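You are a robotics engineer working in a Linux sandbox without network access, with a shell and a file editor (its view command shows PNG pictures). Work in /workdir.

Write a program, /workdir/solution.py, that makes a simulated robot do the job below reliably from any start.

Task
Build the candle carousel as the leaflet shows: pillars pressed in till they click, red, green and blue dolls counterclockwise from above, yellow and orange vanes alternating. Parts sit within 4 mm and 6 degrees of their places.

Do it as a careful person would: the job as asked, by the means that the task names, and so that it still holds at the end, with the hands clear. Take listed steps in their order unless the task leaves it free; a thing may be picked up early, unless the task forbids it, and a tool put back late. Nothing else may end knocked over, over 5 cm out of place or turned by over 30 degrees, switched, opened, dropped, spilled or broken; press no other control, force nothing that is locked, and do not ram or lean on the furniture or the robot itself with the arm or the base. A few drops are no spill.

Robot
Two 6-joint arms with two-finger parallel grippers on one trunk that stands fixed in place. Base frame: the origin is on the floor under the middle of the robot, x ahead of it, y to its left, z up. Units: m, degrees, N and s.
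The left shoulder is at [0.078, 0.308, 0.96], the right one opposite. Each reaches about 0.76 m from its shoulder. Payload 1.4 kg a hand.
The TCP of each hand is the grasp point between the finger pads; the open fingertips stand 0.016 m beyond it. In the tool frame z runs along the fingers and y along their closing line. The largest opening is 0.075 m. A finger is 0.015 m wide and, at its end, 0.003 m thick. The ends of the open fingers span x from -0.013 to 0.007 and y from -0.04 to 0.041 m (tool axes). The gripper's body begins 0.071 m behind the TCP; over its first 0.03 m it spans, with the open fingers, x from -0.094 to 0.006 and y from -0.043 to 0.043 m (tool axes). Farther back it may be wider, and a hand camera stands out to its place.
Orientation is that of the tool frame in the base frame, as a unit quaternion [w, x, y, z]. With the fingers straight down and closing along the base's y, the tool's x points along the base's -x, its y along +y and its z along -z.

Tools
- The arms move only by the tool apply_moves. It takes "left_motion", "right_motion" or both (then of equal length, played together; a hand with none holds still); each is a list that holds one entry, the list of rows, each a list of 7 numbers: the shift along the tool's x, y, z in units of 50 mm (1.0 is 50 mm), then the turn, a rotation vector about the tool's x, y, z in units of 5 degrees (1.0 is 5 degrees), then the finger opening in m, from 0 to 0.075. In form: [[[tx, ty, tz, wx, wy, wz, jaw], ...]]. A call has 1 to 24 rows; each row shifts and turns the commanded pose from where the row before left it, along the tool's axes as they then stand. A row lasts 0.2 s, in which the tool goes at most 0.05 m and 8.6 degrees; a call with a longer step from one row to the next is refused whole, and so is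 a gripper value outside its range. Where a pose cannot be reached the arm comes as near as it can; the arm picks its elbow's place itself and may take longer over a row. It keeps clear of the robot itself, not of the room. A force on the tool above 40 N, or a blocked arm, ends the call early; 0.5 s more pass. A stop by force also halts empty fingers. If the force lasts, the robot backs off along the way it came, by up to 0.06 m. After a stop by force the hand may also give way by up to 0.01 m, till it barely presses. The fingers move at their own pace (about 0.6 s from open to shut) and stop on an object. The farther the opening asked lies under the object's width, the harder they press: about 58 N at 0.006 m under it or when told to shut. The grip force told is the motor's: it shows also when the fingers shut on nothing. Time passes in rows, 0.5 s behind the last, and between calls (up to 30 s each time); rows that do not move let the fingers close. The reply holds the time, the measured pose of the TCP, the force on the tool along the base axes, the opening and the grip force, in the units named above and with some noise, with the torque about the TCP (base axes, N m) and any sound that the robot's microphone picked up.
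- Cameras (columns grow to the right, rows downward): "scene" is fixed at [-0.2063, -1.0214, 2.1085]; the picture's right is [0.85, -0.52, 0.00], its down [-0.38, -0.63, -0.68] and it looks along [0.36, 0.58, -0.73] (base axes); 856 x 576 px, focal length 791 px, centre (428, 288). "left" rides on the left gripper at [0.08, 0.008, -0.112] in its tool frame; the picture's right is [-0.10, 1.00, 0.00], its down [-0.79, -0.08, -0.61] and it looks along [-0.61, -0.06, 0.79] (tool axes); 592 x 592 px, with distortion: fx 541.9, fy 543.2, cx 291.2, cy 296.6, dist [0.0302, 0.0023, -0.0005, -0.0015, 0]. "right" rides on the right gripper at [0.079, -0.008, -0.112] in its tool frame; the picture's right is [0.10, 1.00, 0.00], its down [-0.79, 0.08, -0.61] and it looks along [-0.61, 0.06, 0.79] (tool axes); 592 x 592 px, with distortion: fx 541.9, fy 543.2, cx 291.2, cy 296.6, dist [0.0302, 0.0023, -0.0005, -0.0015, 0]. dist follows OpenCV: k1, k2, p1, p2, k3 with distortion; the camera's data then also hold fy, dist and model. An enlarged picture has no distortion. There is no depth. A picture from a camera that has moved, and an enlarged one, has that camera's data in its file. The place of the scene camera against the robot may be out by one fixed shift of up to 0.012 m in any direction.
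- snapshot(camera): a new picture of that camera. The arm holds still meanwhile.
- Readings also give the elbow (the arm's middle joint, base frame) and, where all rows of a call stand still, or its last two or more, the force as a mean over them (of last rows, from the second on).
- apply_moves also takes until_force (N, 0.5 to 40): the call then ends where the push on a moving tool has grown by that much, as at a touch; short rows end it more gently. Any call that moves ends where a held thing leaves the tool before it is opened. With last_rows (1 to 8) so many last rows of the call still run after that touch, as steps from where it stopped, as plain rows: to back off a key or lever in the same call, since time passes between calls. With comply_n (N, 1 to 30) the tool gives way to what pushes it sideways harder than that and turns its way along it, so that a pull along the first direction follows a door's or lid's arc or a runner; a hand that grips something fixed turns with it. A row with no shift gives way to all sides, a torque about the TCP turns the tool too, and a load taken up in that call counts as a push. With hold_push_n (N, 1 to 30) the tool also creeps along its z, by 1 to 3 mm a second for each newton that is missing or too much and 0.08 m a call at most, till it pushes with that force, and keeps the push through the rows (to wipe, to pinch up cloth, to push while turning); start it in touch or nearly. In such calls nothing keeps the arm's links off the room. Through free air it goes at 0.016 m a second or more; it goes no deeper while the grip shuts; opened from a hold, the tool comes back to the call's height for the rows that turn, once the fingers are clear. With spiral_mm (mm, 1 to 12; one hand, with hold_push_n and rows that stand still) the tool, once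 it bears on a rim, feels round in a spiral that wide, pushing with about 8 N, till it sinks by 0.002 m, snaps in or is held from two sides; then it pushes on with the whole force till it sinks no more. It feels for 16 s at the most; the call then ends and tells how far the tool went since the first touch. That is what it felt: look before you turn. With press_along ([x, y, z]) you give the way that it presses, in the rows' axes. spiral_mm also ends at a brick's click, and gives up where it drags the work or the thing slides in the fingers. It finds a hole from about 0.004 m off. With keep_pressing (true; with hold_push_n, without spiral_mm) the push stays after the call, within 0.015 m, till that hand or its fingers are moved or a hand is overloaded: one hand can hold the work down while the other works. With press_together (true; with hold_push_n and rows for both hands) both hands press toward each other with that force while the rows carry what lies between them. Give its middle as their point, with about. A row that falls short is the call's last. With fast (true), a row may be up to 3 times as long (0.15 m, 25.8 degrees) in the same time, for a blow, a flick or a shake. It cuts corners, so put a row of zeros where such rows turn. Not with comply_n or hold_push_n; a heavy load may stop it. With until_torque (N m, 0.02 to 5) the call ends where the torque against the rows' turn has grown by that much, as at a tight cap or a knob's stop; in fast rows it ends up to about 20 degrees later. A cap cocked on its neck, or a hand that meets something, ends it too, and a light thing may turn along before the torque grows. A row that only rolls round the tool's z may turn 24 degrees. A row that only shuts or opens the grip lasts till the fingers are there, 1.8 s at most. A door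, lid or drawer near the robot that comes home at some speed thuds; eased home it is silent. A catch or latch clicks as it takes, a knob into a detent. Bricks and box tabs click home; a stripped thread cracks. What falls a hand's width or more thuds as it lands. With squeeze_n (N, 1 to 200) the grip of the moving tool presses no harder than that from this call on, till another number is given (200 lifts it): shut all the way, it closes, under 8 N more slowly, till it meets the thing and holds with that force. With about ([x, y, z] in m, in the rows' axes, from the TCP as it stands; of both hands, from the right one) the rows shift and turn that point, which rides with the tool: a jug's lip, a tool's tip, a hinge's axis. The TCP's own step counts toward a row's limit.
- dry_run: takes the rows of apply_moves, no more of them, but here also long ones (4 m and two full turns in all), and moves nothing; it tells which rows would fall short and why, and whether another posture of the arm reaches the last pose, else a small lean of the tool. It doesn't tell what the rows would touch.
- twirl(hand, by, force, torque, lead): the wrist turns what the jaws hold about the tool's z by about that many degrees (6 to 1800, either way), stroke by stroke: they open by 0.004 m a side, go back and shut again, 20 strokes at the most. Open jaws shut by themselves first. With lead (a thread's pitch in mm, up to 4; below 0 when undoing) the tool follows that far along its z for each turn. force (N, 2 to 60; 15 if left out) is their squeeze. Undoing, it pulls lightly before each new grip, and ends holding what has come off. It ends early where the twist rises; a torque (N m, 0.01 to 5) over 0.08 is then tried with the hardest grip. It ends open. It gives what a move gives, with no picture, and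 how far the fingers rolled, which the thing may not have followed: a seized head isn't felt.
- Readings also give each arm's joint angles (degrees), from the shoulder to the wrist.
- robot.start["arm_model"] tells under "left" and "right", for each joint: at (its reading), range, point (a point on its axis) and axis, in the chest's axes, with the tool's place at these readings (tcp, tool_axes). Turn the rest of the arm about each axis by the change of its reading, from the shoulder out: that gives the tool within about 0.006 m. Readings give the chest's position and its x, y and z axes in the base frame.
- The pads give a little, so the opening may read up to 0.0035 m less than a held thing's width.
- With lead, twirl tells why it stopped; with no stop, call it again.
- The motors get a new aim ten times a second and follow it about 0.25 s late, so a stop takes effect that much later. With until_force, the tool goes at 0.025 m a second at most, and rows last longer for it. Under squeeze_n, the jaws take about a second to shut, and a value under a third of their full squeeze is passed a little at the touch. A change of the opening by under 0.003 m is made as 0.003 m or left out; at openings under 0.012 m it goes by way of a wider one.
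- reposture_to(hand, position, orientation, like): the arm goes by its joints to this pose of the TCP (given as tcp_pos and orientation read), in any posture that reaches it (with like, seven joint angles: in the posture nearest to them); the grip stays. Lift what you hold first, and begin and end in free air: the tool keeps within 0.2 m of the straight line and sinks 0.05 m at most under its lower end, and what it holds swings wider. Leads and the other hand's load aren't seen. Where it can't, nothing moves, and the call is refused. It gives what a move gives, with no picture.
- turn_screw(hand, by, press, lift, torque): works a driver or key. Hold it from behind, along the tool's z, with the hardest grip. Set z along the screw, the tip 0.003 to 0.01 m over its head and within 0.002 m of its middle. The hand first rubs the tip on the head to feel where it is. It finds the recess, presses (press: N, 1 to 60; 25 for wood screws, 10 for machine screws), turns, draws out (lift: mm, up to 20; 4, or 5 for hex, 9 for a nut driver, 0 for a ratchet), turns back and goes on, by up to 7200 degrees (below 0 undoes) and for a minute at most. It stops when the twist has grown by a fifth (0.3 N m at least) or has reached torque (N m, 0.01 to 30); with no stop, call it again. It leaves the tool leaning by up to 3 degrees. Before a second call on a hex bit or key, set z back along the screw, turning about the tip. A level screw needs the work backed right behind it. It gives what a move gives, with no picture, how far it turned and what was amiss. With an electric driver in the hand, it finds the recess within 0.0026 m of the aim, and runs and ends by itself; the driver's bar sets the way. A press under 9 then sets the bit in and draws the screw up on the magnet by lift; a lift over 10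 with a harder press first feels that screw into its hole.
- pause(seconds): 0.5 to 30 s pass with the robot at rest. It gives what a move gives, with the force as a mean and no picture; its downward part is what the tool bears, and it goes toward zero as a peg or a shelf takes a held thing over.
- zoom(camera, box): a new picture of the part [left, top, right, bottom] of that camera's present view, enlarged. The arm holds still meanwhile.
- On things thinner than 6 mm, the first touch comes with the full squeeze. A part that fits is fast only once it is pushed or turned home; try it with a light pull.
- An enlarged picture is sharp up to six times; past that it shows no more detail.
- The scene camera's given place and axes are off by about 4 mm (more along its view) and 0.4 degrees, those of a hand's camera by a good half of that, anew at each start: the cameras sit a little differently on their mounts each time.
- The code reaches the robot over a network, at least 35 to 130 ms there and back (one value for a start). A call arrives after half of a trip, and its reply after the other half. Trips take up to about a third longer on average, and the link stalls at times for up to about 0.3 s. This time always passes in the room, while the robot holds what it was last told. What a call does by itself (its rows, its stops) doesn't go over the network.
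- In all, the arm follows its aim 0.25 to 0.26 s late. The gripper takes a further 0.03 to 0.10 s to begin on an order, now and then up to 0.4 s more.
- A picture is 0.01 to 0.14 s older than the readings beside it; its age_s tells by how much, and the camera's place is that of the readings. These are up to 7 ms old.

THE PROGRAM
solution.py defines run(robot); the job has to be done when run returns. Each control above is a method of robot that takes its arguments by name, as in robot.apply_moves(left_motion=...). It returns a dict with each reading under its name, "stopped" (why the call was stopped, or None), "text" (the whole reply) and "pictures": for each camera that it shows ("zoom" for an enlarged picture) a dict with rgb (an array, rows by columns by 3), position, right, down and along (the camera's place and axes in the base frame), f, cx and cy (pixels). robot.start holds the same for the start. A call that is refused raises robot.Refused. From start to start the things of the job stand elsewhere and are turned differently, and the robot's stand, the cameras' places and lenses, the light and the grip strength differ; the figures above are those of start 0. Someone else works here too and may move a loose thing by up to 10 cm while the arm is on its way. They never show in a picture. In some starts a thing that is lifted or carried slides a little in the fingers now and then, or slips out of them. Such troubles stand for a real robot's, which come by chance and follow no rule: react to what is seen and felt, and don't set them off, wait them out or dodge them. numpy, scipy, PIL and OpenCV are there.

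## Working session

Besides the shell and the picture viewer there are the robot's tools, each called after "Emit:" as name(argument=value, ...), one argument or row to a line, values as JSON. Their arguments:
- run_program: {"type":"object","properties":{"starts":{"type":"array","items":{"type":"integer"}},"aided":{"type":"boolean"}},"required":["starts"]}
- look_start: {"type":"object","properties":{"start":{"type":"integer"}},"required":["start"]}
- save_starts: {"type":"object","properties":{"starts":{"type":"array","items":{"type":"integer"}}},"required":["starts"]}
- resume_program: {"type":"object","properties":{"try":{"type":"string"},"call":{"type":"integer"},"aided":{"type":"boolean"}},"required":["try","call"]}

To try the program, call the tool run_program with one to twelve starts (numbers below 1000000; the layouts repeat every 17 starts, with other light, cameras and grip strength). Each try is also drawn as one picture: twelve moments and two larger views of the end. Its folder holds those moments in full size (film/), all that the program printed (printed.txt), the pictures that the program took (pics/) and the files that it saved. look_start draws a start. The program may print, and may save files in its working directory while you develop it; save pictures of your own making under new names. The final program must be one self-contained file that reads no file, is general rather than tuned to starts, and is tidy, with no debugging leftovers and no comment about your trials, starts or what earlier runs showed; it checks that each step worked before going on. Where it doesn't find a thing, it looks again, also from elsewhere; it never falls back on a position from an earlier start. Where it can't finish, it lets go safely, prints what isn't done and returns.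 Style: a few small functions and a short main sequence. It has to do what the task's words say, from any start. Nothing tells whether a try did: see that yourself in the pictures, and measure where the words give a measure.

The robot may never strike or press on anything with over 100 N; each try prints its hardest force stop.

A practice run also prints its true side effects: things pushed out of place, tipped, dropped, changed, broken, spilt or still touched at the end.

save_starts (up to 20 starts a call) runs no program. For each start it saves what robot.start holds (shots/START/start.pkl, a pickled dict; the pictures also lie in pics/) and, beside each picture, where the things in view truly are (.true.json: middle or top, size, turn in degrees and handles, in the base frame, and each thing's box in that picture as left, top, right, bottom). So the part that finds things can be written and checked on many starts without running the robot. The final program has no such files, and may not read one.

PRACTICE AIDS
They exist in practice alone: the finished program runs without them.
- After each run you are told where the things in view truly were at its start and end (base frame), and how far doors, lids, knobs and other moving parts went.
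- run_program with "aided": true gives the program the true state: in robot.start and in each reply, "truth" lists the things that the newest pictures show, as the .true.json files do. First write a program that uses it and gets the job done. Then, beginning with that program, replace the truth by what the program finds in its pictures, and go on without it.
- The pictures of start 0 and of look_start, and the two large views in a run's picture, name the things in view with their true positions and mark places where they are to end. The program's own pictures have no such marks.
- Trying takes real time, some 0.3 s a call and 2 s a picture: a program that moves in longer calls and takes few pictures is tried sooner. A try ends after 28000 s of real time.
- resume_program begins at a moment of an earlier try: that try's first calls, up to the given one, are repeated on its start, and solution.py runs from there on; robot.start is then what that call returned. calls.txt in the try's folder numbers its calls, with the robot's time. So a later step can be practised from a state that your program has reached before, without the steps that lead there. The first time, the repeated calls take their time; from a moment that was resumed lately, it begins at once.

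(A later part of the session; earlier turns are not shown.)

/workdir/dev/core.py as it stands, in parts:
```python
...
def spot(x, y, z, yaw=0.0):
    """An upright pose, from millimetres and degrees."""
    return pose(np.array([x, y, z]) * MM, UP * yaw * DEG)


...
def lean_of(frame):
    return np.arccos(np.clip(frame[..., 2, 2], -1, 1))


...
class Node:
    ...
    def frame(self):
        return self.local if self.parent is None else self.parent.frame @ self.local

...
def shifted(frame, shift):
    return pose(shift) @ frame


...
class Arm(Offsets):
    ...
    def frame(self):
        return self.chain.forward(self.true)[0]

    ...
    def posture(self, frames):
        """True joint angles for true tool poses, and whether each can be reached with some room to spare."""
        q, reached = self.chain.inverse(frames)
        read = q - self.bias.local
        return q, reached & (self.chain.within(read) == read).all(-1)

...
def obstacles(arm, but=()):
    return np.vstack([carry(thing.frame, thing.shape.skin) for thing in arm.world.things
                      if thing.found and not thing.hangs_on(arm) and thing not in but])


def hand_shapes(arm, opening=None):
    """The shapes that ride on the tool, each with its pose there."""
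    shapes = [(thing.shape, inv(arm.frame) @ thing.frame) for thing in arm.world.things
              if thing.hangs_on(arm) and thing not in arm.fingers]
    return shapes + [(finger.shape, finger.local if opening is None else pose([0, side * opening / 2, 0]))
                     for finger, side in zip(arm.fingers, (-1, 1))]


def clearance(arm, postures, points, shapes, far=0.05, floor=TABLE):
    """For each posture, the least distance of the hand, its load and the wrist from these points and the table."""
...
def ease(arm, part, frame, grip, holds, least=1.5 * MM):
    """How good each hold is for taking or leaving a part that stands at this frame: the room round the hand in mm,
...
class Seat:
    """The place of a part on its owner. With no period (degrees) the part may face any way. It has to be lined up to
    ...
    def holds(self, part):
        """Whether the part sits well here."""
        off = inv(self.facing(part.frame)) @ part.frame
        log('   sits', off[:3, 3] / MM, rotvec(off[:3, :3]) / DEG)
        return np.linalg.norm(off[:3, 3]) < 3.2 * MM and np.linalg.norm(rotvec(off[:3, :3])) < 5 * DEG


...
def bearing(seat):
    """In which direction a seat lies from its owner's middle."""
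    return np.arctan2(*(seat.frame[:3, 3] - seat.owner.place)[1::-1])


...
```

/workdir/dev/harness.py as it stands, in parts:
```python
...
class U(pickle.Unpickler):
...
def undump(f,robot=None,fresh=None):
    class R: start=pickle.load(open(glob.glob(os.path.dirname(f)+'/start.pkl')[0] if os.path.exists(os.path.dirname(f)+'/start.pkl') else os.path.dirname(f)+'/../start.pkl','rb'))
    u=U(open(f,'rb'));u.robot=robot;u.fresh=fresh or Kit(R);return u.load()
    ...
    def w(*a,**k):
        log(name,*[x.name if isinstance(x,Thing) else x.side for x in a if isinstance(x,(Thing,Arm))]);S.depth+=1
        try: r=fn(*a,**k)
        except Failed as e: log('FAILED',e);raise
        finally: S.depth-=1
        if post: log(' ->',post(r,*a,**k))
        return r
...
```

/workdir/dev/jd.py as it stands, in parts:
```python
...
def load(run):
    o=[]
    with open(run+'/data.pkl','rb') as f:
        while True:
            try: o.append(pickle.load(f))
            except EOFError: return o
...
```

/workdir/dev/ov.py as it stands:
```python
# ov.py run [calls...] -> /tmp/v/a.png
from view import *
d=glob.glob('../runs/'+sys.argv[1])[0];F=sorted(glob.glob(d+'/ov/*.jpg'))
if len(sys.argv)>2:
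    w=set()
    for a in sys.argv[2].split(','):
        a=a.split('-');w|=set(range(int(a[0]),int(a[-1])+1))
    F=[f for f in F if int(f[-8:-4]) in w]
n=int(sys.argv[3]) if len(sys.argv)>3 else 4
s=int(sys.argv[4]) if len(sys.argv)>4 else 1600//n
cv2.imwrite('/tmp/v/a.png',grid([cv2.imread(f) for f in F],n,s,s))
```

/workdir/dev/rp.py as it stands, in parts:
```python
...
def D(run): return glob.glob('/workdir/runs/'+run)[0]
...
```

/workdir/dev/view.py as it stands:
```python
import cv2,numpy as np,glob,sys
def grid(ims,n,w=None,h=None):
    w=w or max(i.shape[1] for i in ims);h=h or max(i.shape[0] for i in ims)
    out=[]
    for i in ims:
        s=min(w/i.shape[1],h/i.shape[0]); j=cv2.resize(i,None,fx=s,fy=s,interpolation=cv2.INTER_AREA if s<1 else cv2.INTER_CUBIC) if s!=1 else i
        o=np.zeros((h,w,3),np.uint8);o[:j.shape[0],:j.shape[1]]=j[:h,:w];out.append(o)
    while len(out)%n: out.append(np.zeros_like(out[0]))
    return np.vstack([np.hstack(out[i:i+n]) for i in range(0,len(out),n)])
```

Emit:
resume_program(
  try="021_start19",
  call=280,
  aided=true,
)

```text
start 19: the program ran to its end; ended at 1052 s after 538 calls; force stops 0; side effects: pyr vane0 is still touched; picture: runs/022_start19/film.png
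truly, at the start (base frame, m): carousel base middle [0.551, 0.04, 0.75], turned -86.0 degrees; doll turntable middle [0.423, 0.415, 0.834], turned -78.0 degrees; red carousel doll middle [0.587, 0.203, 0.773], turned -62.0 degrees; green carousel doll middle [0.402, 0.204, 0.773], turned -92.0 degrees; blue carousel doll middle [0.529, 0.198, 0.773], turned -98.0 degrees; carousel bridge middle [0.646, 0.302, 0.747], turned -87.0 degrees; rotor hub middle [0.549, 0.426, 0.762], turned -86.0 degrees; yellow vane middle [0.429, -0.135, 0.766], turned -5.0 degrees; orange vane middle [0.425, -0.184, 0.766], turned -5.0 degrees; yellow vane middle [0.413, -0.334, 0.766], turned -5.0 degrees; orange vane middle [0.421, -0.234, 0.766], turned -5.0 degrees; yellow vane middle [0.409, -0.384, 0.766], turned -5.0 degrees; orange vane middle [0.417, -0.284, 0.766], turned -5.0 degrees; tea light middle [0.594, -0.133, 0.748], turned -115.0 degrees; tea light middle [0.543, -0.217, 0.748], turned -101.0 degrees; tea light middle [0.655, -0.186, 0.748], turned -92.0 degrees
truly, at the end (base frame, m): carousel base middle [0.481, 0.043, 0.75], turned 2.0 degrees; doll turntable middle [0.481, 0.043, 0.833], turned -132.0 degrees; green carousel doll middle [0.402, 0.204, 0.773], turned -92.0 degrees; carousel bridge middle [0.481, 0.042, 0.883], turned -178.0 degrees; rotor hub middle [0.481, 0.043, 0.925], turned 4.0 degrees; yellow vane middle [0.51, 0.102, 0.925], turned 63.0 degrees; orange vane middle [0.423, -0.186, 0.766], turned -7.0 degrees; yellow vane middle [0.415, 0.039, 0.925], turned -176.0 degrees; orange vane middle [0.548, 0.047, 0.921], turned 4.0 degrees; yellow vane middle [0.518, -0.012, 0.924], turned -56.0 degrees; orange vane middle [0.452, -0.017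, 0.925], turned -116.0 degrees; tea light middle [0.594, -0.133, 0.748], turned -115.0 degrees; tea light middle [0.543, -0.217, 0.748], turned -101.0 degrees; tea light middle [0.655, -0.186, 0.748], turned -92.0 degrees; tea light middle [0.637, -0.291, 0.748], turned -98.0 degrees; turned pillar middle [0.407, 0.04, 0.819], turned -141.0 degrees
cap at step 11
```

```bash
cd /workdir/dev; python3 brief.py 022 | cut -c1-900
```

```text
== 022_start19
 ck8@335 76s: RESUMED /workdir/runs/021_start19/ck_07.pkl r yellow vane gap 12.2 h8 [0.7 -0. 4.4] [0.2 0. 1.1] sits [0.3 0.1 0.7] [-0.1 2.5 0.1]
 ck9@567 248s: r orange vane gap 12.2 h16 [3.4 -3.2 15.6] h16 [2.3 -0.3 15.4] h16 [-2.1 1. 15.4] h16 [0.4 0.2 10.3] [0.4 -0.2 0.8] sits [0.7 0.3 1.] [-0.9 2.3 0.]
 ck10@661 110s: r yellow vane gap 12.5 h5 [-0.3 0.5 14.5] h16 [0.3 -0.2 7.3] [0.3 -0.1 0.8] sits [0.4 0.5 0.8] [-0.3 2.3 0.7]
 ck11@774 133s: r orange vane gap 11.9 h11 [-0.1 0.7 14.6] h16 [0.7 0.2 1.8] [0.5 0.3 0.7] sits [0.7 0.1 0.9] [-0.1 2.1 0.3]
 end@818: r yellow vane gap 12.2 h9 [0.4 0.5 6.3] GAVE UP cap
```

View /workdir/runs/022_start19/film.png

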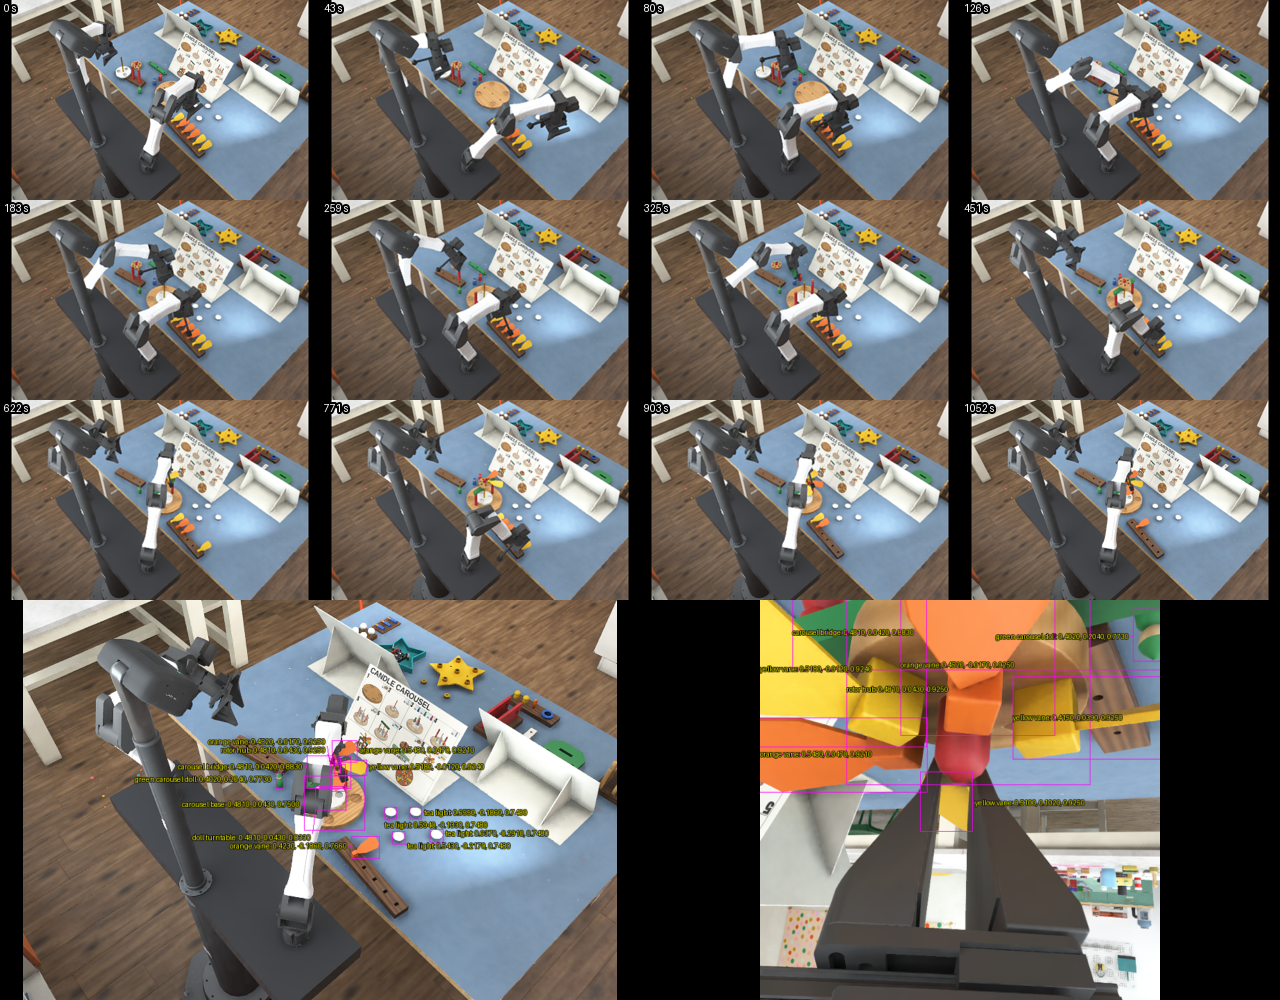

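```bash
cd /workdir/dev; grep -v " J " ../runs/022_start19/log.txt | awk '$1>=348 && $1<=420' | cut -c1-190 | sed 's/  */ /g' | head -80
```

```text
 348 524.4 put_in right orange vane
 348 524.4 travel right
 348 524.4 fits orange:0.76 rack:0.67 orange:0.76 tealig:0.61 tealig:0.76 tealig:0.63 orange:0.82
 350 532.6 line_up right orange vane
 351 532.6 fits yellow:0.74 holder:0.73 hub:0.79 orange:0.83
 352 532.6 hover [-3.8 -3.3 23.7] crooked 0.5 turns [0.0, 2.7, 0.0, -0.61, -1.51, 0.0] [2.7 5.3]
 352 532.6 fits bridge:0.59 yellow:0.83 hub:0.77 orange:0.78
 354 535.6 fits holder:0.71 yellow:0.73 hub:0.77 orange:0.80
 355 535.6 hover [-3.5 1.6 0.6] crooked 1.0 turns [0.0, 0.22, 0.0, -0.84, 0.03, 0.0] [3.7 0.1]
 355 535.6 fits bridge:0.65 yellow:0.83 hub:0.74 orange:0.75
 357 538.0 fits holder:0.71 yellow:0.74 hub:0.77 orange:0.80
 358 538.0 hover [-3.5 1.8 2.4] crooked 1.1 turns [0.0, 0.42, 0.0, -0.86, 0.07, 0.0] [3.9 0.3]
 358 538.0 fits bridge:0.63 yellow:0.85 hub:0.75 orange:0.75
 360 540.8 fits holder:0.74 yellow:0.73 hub:0.76 orange:0.82
 361 540.8 hover [-1.2 1.3 4.3] crooked 1.1 turns [0.0, 0.51, 0.0, -0.3, 0.21, 0.0] [1.4 0.7]
 361 540.8 fits bridge:0.65 yellow:0.75 hub:0.75 orange:0.78
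 363 543.6 fits yellow:0.68 holder:0.75 hub:0.67 orange:0.81
 364 543.6 hover [ 1. -0.3 5.6] crooked 1.4 turns [0.0, 0.54, 0.0, 0.32, -0.01, 0.0] [1.4 0.1]
 364 543.6 fits bridge:0.64 yellow:0.65 hub:0.71 orange:0.76
 366 546.5 fits yellow:0.68 holder:0.77 hub:0.67 orange:0.82
 367 546.5 hover [ 2.2 -0.9 4.7] crooked 1.4 turns [0.0, 0.37, 0.0, 0.64, -0.03, 0.0] [2.9 0.1]
 367 546.5 fits bridge:0.65 yellow:0.69 hub:0.73 orange:0.76
 369 549.4 fits yellow:0.66 holder:0.75 hub:0.65 orange:0.80
 370 549.4 hover [ 1.8 -0.6 4.5] crooked 1.5 turns [0.0, 0.37, 0.0, 0.52, -0.0, 0.0] [2.3 0. ]
 370 549.4 fits bridge:0.65 yellow:0.65 hub:0.73 orange:0.78
 372 552.4 fits yellow:0.66 holder:0.72 hub:0.70 orange:0.82
 373 552.4 hover [-0.3 0.4 9.8] crooked 0.5 turns [0.0, 1.06, 0.0, -0.1, 0.06, 0.0] [0.4 0.2]
 373 552.4 fits bridge:0.68 yellow:0.71 hub:0.76 orange:0.77
 375 555.3 fits yellow:0.65 holder:0.71 hub:0.70 orange:0.82
 376 555.3 hover [-0.7 0. 9.9] crooked 0.6 turns [0.0, 1.09, 0.0, -0.16, -0.11, 0.0] [0.7 0.4]
 376 555.3 fits bridge:0.65 yellow:0.68 hub:0.76 orange:0.75
 378 558.1 fits yellow:0.66 holder:0.72 hub:0.68 orange:0.83
 379 558.1 hover [-1.4 0. 9.7] crooked 0.6 turns [0.0, 1.1, 0.0, -0.32, -0.19, 0.0] [1.4 0.7]
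 379 558.1 fits bridge:0.68 yellow:0.69 hub:0.76 orange:0.75
 381 561.0 fits yellow:0.66 holder:0.73 hub:0.68 orange:0.82
 382 561.0 hover [-0.9 0.9 10.1] crooked 0.3 turns [0.0, 1.12, 0.0, -0.26, 0.11, 0.0] [1.2 0.4]
 382 561.0 fits bridge:0.65 yellow:0.67 hub:0.77 orange:0.75
 384 563.8 fits yellow:0.66 holder:0.72 hub:0.69 orange:0.82
 385 563.8 hover [-1.1 0.3 12.8] crooked 0.4 turns [0.0, 1.42, 0.0, -0.28, -0.11, 0.0] [1.3 0.4]
 385 563.8 fits bridge:0.65 yellow:0.73 hub:0.77 orange:0.75
 387 566.7 fits yellow:0.66 holder:0.78 hub:0.69 orange:0.82
 388 566.7 hover [ 3. -0.5 15. ] crooked 0.6 turns [0.0, 1.44, 0.0, 0.71, 0.17, 0.0] [3.2 0.6]
 388 566.7 fits bridge:0.64 yellow:0.72 hub:0.75 orange:0.76
 390 569.8 fits holder:0.70 yellow:0.68 hub:0.70 orange:0.80
 391 569.8 hover [-3. -0.1 0.7] crooked 1.4 turns [0.0, 0.2, 0.0, -0.62, -0.29, 0.0] [2.8 1. ]
 391 569.8 fits bridge:0.68 yellow:0.79 hub:0.76 orange:0.71
 393 572.3 fits yellow:0.69 holder:0.72 hub:0.66 orange:0.81
 394 572.3 hover [ 0. -1. 6.8] crooked 0.7 turns [0.0, 0.72, 0.0, 0.06, -0.27, 0.0] [0.3 0.9]
 394 572.3 fits bridge:0.64 yellow:0.64 hub:0.75 orange:0.75
 396 575.1 fits yellow:0.68 holder:0.80 hub:0.69 orange:0.83
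 397 575.1 hover [ 3.3 -0.3 14.4] crooked 0.6 turns [0.0, 1.37, 0.0, 0.75, 0.29, 0.0] [3.4 1. ]
 397 575.1 fits bridge:0.65 yellow:0.70 hub:0.76 orange:0.77
 399 581.0 dipped [ 5.2 -2.2 14.7]
 400 581.0 fits yellow:0.67 holder:0.71 hub:0.63 orange:0.79
 401 581.0 seen [ 3.4 -3.2 15.6] [-0.1 -2.5 0.8]
 401 581.0 fits bridge:0.69 yellow:0.72 hub:0.76 orange:0.69
 402 583.5 line_up right orange vane
 403 583.5 fits yellow:0.74 holder:0.77 hub:0.80 orange:0.80
 404 583.5 hover [ 6.3 -4.6 6.9] crooked 0.8 turns [0.0, 0.44, 0.0, 1.68, -0.57, 0.0] [7.6 2. ]
 404 583.5 fits bridge:0.63 yellow:0.77 hub:0.76 orange:0.74
 406 586.4 fits yellow:0.74 holder:0.77 hub:0.80 orange:0.81
 407 586.4 hover [0.7 0.1 8.2] crooked 0.8 turns [0.0, 0.85, 0.0, 0.09, 0.08, 0.0] [0.4 0.3]
 407 586.4 fits bridge:0.65 yellow:0.79 hub:0.74 orange:0.72
 409 589.2 fits yellow:0.73 holder:0.81 hub:0.79 orange:0.83
 410 589.2 hover [ 3.8 -0.7 16.6] crooked 1.1 turns [0.0, 1.6, 0.0, 0.84, 0.18, 0.0] [3.8 0.6]
 410 589.2 fits bridge:0.65 yellow:0.74 hub:0.76 orange:0.75
 412 592.5 fits yellow:0.75 holder:0.79 hub:0.80 orange:0.82
 413 592.5 hover [ 1.8 -1.1 12.9] crooked 0.4 turns [0.0, 1.28, 0.0, 0.47, -0.15, 0.0] [2.1 0.5]
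 413 592.5 fits bridge:0.66 yellow:0.74 hub:0.75 orange:0.73
 415 595.4 fits yellow:0.74 holder:0.78 hub:0.79 orange:0.82
 416 595.4 hover [-0.5 0.5 14. ] crooked 0.5 turns [0.0, 1.52, 0.0, -0.17, 0.03, 0.0] [0.8 0.1]
 416 595.4 fits bridge:0.63 yellow:0.75 hub:0.76 orange:0.74
 418 598.5 fits yellow:0.68 holder:0.74 hub:0.72 orange:0.82
 419 598.5 hover [-0.8 -0.2 7. ] crooked 0.7 turns [0.0, 0.78, 0.0, -0.17, -0.18, 0.0] [0.8 0.6]
 419 598.5 fits bridge:0.66 yellow:0.72 hub:0.74 orange:0.70
```

```bash
cd /workdir/dev; python3 - <<'E'
from rp import *
run='022_start19'
d=[]
with open(D(run)+'/data.pkl','rb') as f:
    while True:
        try: d.append(pickle.load(f))
        except EOFError: break
np.set_printoptions(precision=2,suppress=True,linewidth=220)
for n,tag,side,(q,aim,ways,force,qs) in d:
    if 350<=n<=450: print(n,'want',np.degrees(qs[-1]-qs[0]),'got',np.degrees(q-qs[0]),'lead',np.degrees(aim-q),ways.astype(int))
print(np.degrees(q))
E
```

```text
350 want [  32.7    46.29 -103.14   56.67  -19.17  -27.89] got [  32.5    46.   -104.4    57.82  -19.09  -28.  ] lead [ 0.71  1.11  2.09 -2.45  1.15  0.89] [ 1  1  1 -1  0  1]
353 want [-0.02  1.33  1.24 -1.57 -1.43  0.47] got [ 0.05  1.16  2.67 -1.67 -1.38  0.19] lead [0.55 1.25 0.56 1.02 1.17 1.16] [1 1 1 1 1 1]
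356 want [ 0.  -0.8  0.   0.   0.   0. ] got [-0.06 -0.28 -0.4   0.25 -0.12 -0.09] lead [ 0.23 -2.45  0.55 -0.88  0.03  0.12] [ 0 -1  0  0  0  0]
359 want [ 0.    0.    0.   -0.86  0.07  0.  ] got [-0.03 -0.04  0.19 -0.65  0.01 -0.01] lead [ 0.21 -0.59 -0.04  0.76  1.23  0.04] [0 0 0 1 1 0]
362 want [ 0.    0.    0.   -0.3   0.21  0.  ] got [ 0.01  0.01 -0.03 -0.65  0.3  -0.  ] lead [ 0.17 -0.63  0.19  1.2   1.11  0.03] [0 0 0 1 1 0]
365 want [0.   0.   0.   0.32 0.   0.  ] got [ 0.    0.02  0.22 -0.53 -0.11  0.01] lead [ 0.18 -0.65 -0.07  1.85  0.01  0.02] [0 0 0 1 0 0]
368 want [0.   0.   0.   0.64 0.   0.  ] got [-0.06 -0.03  0.1   0.06 -0.11 -0.  ] lead [ 0.24 -0.6   0.05  1.86  0.01  0.03] [0 0 0 1 0 0]
371 want [ 0.08  1.71 -4.15  3.55  0.48  0.9 ] got [ 0.13  1.37 -3.82  3.4   0.42  1.1 ] lead [0.54 1.5  0.84 1.61 1.24 0.81] [1 1 1 1 1 1]
374 want [ 0.    0.    0.   -0.1   0.06  0.  ] got [-0.02 -0.15 -0.07  0.17  0.27 -0.09] lead [ 0.18 -0.31 -0.01  1.24  0.99  0.07] [0 0 0 1 1 0]
377 want [ 0.    0.    0.   -0.16 -0.11  0.  ] got [ 0.01 -0.03  0.    0.16  0.1  -0.  ] lead [ 0.15 -0.43 -0.08  1.09  0.91 -0.02] [0 0 0 1 1 0]
380 want [ 0.    0.    0.   -0.32 -0.19  0.  ] got [-0.03 -0.01 -0.03 -0.03 -0.29 -0.  ] lead [ 0.19 -0.45 -0.05  1.02  1.15 -0.02] [0 0 0 1 1 0]
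383 want [ 0.    0.    0.   -0.26  0.11  0.  ] got [ 0.02 -0.01 -0.47  0.24  0.19  0.  ] lead [ 0.13 -0.45  0.39  0.71  1.   -0.03] [0 0 0 1 1 0]
386 want [ 0.    0.    0.   -0.28 -0.11  0.  ] got [-0.04  0.06 -0.19 -0.92 -0.28 -0.01] lead [ 0.2  -0.52  0.11  1.67  1.23 -0.02] [0 0 0 1 1 0]
389 want [-0.05  0.64  0.11  0.67 -0.12 -0.54] got [-0.08  1.07  0.68  1.   -0.21 -0.5 ] lead [0.6  0.95 0.36 0.93 1.2  0.89] [1 1 1 1 1 1]
392 want [ 0.  -0.8  0.   0.   0.   0. ] got [-0.13 -0.14 -1.32  0.2  -0.19 -0.2 ] lead [ 0.3  -3.16  0.83 -0.66  0.07  0.17] [ 0 -1  0  0  0  0]
395 want [ 0.    0.    0.    0.06 -0.27  0.  ] got [-0.02 -0.01 -1.01 -0.01 -0.39 -0.  ] lead [ 0.19 -0.99  0.53  1.22  1.26 -0.03] [0 0 0 1 1 0]
398 want [ 0.16 -0.18  1.55 -0.37  0.82  0.3 ] got [ 0.12 -0.47  1.52 -0.29  0.8   0.1 ] lead [0.62 1.25 0.55 1.09 1.21 1.11] [1 1 1 1 1 1]
399 want [0.   2.67 0.   0.   0.   0.  ] got [-0.06  2.05 -1.1  -0.56 -0.22 -0.09] lead [0.25 1.7  0.63 0.11 0.15 0.11] [0 1 0 0 0 0]
402 want [ 0.   -0.67  0.    0.    0.    0.  ] got [-0.09 -0.49 -1.05  0.33  0.03 -0.01] lead [ 0.27 -3.02  0.57 -0.79 -0.1   0.03] [ 0 -1  0  0  0  0]
405 want [ 0.    0.    0.    1.68 -0.57  0.  ] got [ 0.09 -0.04 -0.43  1.96 -0.32  0.01] lead [ 0.1  -0.91 -0.04  0.86  0.95  0.01] [0 0 0 1 1 0]
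408 want [0.   0.   0.   0.09 0.08 0.  ] got [ 0.01 -0.04 -1.43  0.18 -0.1  -0.  ] lead [ 0.18 -0.92  0.96  0.91  1.26  0.02] [0 0 0 1 1 0]
411 want [ 0.06 -1.78  5.18 -2.88  0.44  0.28] got [ 0.12 -2.06  5.02 -3.09  0.43  0.39] lead [0.54 1.29 0.7  1.17 1.17 0.86] [1 1 1 1 1 1]
414 want [ 0.    0.    0.    0.47 -0.15  0.  ] got [-0.02 -0.15 -0.41  0.86 -0.12 -0.1 ] lead [ 0.18 -0.67  0.05  0.66  1.13  0.08] [0 0 0 1 1 0]
417 want [ 0.05  0.02  1.47 -1.23  0.08 -0.32] got [ 0.02  0.01  1.52 -1.02  0.11 -0.4 ] lead [0.6  1.15 0.61 0.69 1.11 1.01] [1 1 1 1 1 1]
420 want [ 0.    0.    0.   -0.17 -0.18  0.  ] got [-0.03  0.01 -0.7  -0.5  -0.32 -0.1 ] lead [ 0.2  -0.83  0.31  1.16  1.27  0.1 ] [0 0 0 1 1 0]
423 want [0.   0.   0.   0.92 0.15 0.  ] got [-0.05 -0.11 -0.25  1.03 -0.08 -0.01] lead [ 0.22 -0.71 -0.13  0.83  1.41  0.01] [0 0 0 1 1 0]
426 want [0.   0.   0.   0.   0.36 0.  ] got [-0.03 -0.05 -0.85 -0.07  0.21 -0.1 ] lead [ 0.2  -0.77  0.47 -0.62  1.4   0.1 ] [0 0 0 0 1 0]
429 want [-0.01  0.19  1.67 -0.57  0.12  0.27] got [-0.05  0.39  1.26 -0.64  0.19  0.3 ] lead [0.62 0.94 1.03 0.98 1.23 0.93] [1 1 1 1 1 1]
432 want [ 0.44 -0.5   1.09 -0.55  1.24  1.62] got [ 0.53 -1.09  1.11 -0.79  1.39  1.4 ] lead [0.5  1.62 0.87 1.18 1.13 1.17] [1 1 1 1 1 1]
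435 want [ 0.    0.    0.    0.36 -0.14  0.  ] got [-0.02 -0.15 -0.02  0.4   0.   -0.1 ] lead [ 0.17 -0.54 -0.11  0.98  1.09  0.14] [0 0 0 1 1 0]
438 want [-0.28  0.87 -0.45  0.34 -1.31 -1.41] got [-0.26  0.93 -0.89  0.29 -1.28 -1.41] lead [0.54 1.22 1.32 1.06 1.16 1.  ] [1 1 1 1 1 1]
441 want [ 0.    0.    0.    0.44 -0.08  0.  ] got [-0.08 -0.08 -0.09  0.31 -0.11 -0.1 ] lead [ 0.23 -0.62  0.18  1.16  1.2   0.14] [0 0 0 1 1 0]
444 want [0.   0.   0.   0.16 0.   0.  ] got [-0.01 -0.1  -0.28  0.02 -0.1   0.  ] lead [ 0.16 -0.61  0.38  1.21  0.02  0.04] [0 0 0 1 0 0]
447 want [0.   0.   0.   0.39 0.17 0.  ] got [-0.05 -0.01 -0.2   0.8  -0.12  0.  ] lead [ 0.2  -0.7   0.3   0.71  1.47  0.04] [0 0 0 1 1 0]
450 want [ 0.    0.    0.   -0.3   0.27  0.  ] got [ 0.01  0.05 -0.56 -0.54  0.2  -0.  ] lead [ 0.14 -0.75  0.65  1.22  1.36  0.04] [0 0 0 1 1 0]
[ 36.89  43.63  56.36  43.    72.7  -21.3 ]
```

```bash
cd /workdir/dev; cat > t18.py <<'E'
from rp import *
np.set_printoptions(precision=2,suppress=True,linewidth=220)
rows=[]
for run in sorted(os.path.basename(d) for d in glob.glob('../runs/02[0-9]*') if os.path.exists(d+'/data.pkl')):
    with open(D(run)+'/data.pkl','rb') as f:
        while True:
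            try: n,tag,side,x=pickle.load(f)
            except EOFError: break
            if tag!='J': continue
            q,aim,ways,force,qs=x;w=np.degrees(qs[-1]-qs[0])
            if force is None and np.abs(w[[0,1,2,5]]).max()<1e-6 and len(qs)==6:
                rows.append((run,n,side,np.degrees(q),w,np.degrees(q-qs[0]),np.degrees(aim-qs[0]),ways))
for side in('left','right'):
  for lo,hi in((30,45),(45,55),(55,70),(70,90),(90,130)):
    R=[r for r in rows if lo<=r[3][2]<hi and r[2]==side and r[7][3]]
    if R:
        e=np.array([r[5]-r[4] for r in R]);l=np.array([r[6] for r in R])
        print(side,lo,hi,len(R),'mean',e.mean(0),'sd',e.std(0),'lead',l.mean(0)[:3],'j4',np.mean([r[3][3] for r in R]).round())
E
python3 t18.py
```

```text
left 45 55 8 mean [-0.03 -0.01 -0.04 -0.07  0.01 -0.03] sd [0.03 0.07 0.1  0.33 0.12 0.04] lead [ 0.14 -0.51  0.02] j4 63.0
left 55 70 172 mean [-0.02 -0.01 -0.01 -0.06 -0.01 -0.  ] sd [0.06 0.04 0.07 0.32 0.15 0.04] lead [-0.08 -0.09 -0.63] j4 49.0
left 70 90 25 mean [-0.04 -0.02 -0.02 -0.09 -0.06 -0.  ] sd [0.06 0.05 0.03 0.73 0.19 0.03] lead [ 0.07 -0.11 -0.62] j4 30.0
left 90 130 8 mean [-0.02  0.   -0.01 -0.12 -0.04 -0.  ] sd [0.06 0.08 0.02 0.34 0.16 0.07] lead [-0.01 -0.75  0.31] j4 1.0
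right 30 45 53 mean [-0.02 -0.03 -0.26  0.09 -0.05 -0.03] sd [0.04 0.08 0.33 0.38 0.13 0.05] lead [ 0.14 -0.39  0.13] j4 54.0
right 45 55 53 mean [ 0.   -0.02 -0.   -0.11 -0.02 -0.  ] sd [0.03 0.04 0.14 0.36 0.14 0.04] lead [ 0.23 -0.63  0.58] j4 51.0
right 70 90 6 mean [-0.03  0.02 -0.05  0.08  0.04  0.  ] sd [0.08 0.04 0.06 0.41 0.16 0.  ] lead [-0.03  0.63 -0.25] j4 33.0
right 90 130 9 mean [-0.03 -0.01 -0.01 -0.11 -0.08  0.  ] sd [0.07 0.02 0.03 0.31 0.11 0.  ] lead [ 0.06 -0.11 -0.35] j4 -7.0
```

```bash
cd /workdir/dev; cat > t19.py <<'E'
from rp import *
k=undump(D('022_start19')+'/end.pkl');a=k.right;part=a.held;G=GRIPS['vane']
print('hub',k.hub.place*1e3)
seat=Seat(k.hub, spot(0, 0, 0, 240) @ spot(SLOT_SPAN, 0, HUB_TOP), 360, 0.25);print(bearing(seat)/DEG,'tilt now',180-lean_of(a.frame)/DEG)
pts=obstacles(a);pts=pts[pts[:,2]>seat.frame[2,3]+G.tips-.0005]
sh=[s for s in hand_shapes(a,G.opening) if s[0] is not part.shape]
for t,h,e in zip(TILTS,G.holds[0],ease(a,part,seat.frame,G,G.holds)[0]):
    F=seat.frame@h;q,ok=a.posture(np.array([F,shifted(F,UP*.022),F@BACK]))
    print(round(t/DEG),ok,np.degrees(q[1]).round(),clearance(a,q,pts,sh,.02,0)*1e3,[round(clearance(a,q[:1],pts,[s],.05,0)[0]*1e3,1) for s in sh],'%.1f'%e)
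v=[v for v in k.vanes if v.parent is k.rack][0];print(v.place*1e3,ease(a,v,v.frame,G,G.holds))
E
python3 t19.py; python3 ov.py 022_start19 806-818 3 600
```

```text
hub [477.3  33.7 904.2]
62.02178443214418 tilt now 36.94858024764997
8 [False False False] [ 41.  83.  30.  88.  87. -21.] [ 3.3  0.6 -9. ] [np.float64(3.3), np.float64(3.3), np.float64(3.3), np.float64(3.3)] -1.0
12 [False False False] [ 40.  81.  30.  88.  85. -22.] [-12.6 -15.9 -29.4] [np.float64(-12.6), np.float64(-12.6), np.float64(-12.6), np.float64(-12.6)] -1.0
16 [False False False] [ 40.  78.  30.  88.  84. -22.] [-31.7 -32.6 -34. ] [np.float64(-31.7), np.float64(-31.7), np.float64(-31.7), np.float64(-31.7)] -1.0
20 [False False False] [ 39.  74.  30.  88.  82. -22.] [-29.3 -29.  -28.6] [np.float64(-29.3), np.float64(-29.3), np.float64(-29.3), np.float64(-29.3)] -1.0
24 [False False False] [ 39.  70.  30.  88.  81. -22.] [-34.1 -33.9 -19.7] [np.float64(-34.1), np.float64(4.5), np.float64(4.5), np.float64(4.5)] -1.0
28 [False False False] [ 38.  65.  30.  86.  79. -22.] [ -7.6 -12.1  -2.8] [np.float64(16.9), np.float64(28.4), np.float64(-7.4), np.float64(-7.6)] -1.0
32 [ True False  True] [ 37.  55.  30.  66.  77. -21.] [ 2.8  9.4 14.4] [np.float64(50.0), np.float64(38.9), np.float64(2.8), np.float64(9.3)] -1.0
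36 [ True  True  True] [ 37.  46.  47.  54.  75. -21.] [ 2.5 12.9 12.7] [np.float64(49.1), np.float64(30.8), np.float64(2.5), np.float64(8.2)] 1.6
40 [ True  True  True] [ 36.  41.  58.  44.  74. -20.] [ 2.4 13.1 11. ] [np.float64(36.0), np.float64(23.8), np.float64(2.4), np.float64(7.4)] 1.6
44 [ True  True  True] [ 36.  37.  67.  36.  72. -20.] [ 2.3 13.4  9.8] [np.float64(34.8), np.float64(15.5), np.float64(2.3), np.float64(6.6)] 1.4
48 [ True  True  True] [ 35.  34.  74.  28.  70. -19.] [ 1.5 14.   9. ] [np.float64(32.2), np.float64(8.0), np.float64(1.5), np.float64(5.7)] 0.8
52 [ True  True  True] [ 35.  31.  81.  20.  69. -18.] [ 0.8 14.4  8.3] [np.float64(29.7), np.float64(3.7), np.float64(0.8), np.float64(4.9)] -1.0
[ 374.  -190.   763.2] [[11.1 11.  10.8 10.6 10.4 10.2  9.9  9.6  9.3  9.   8.6  8.3]]
```

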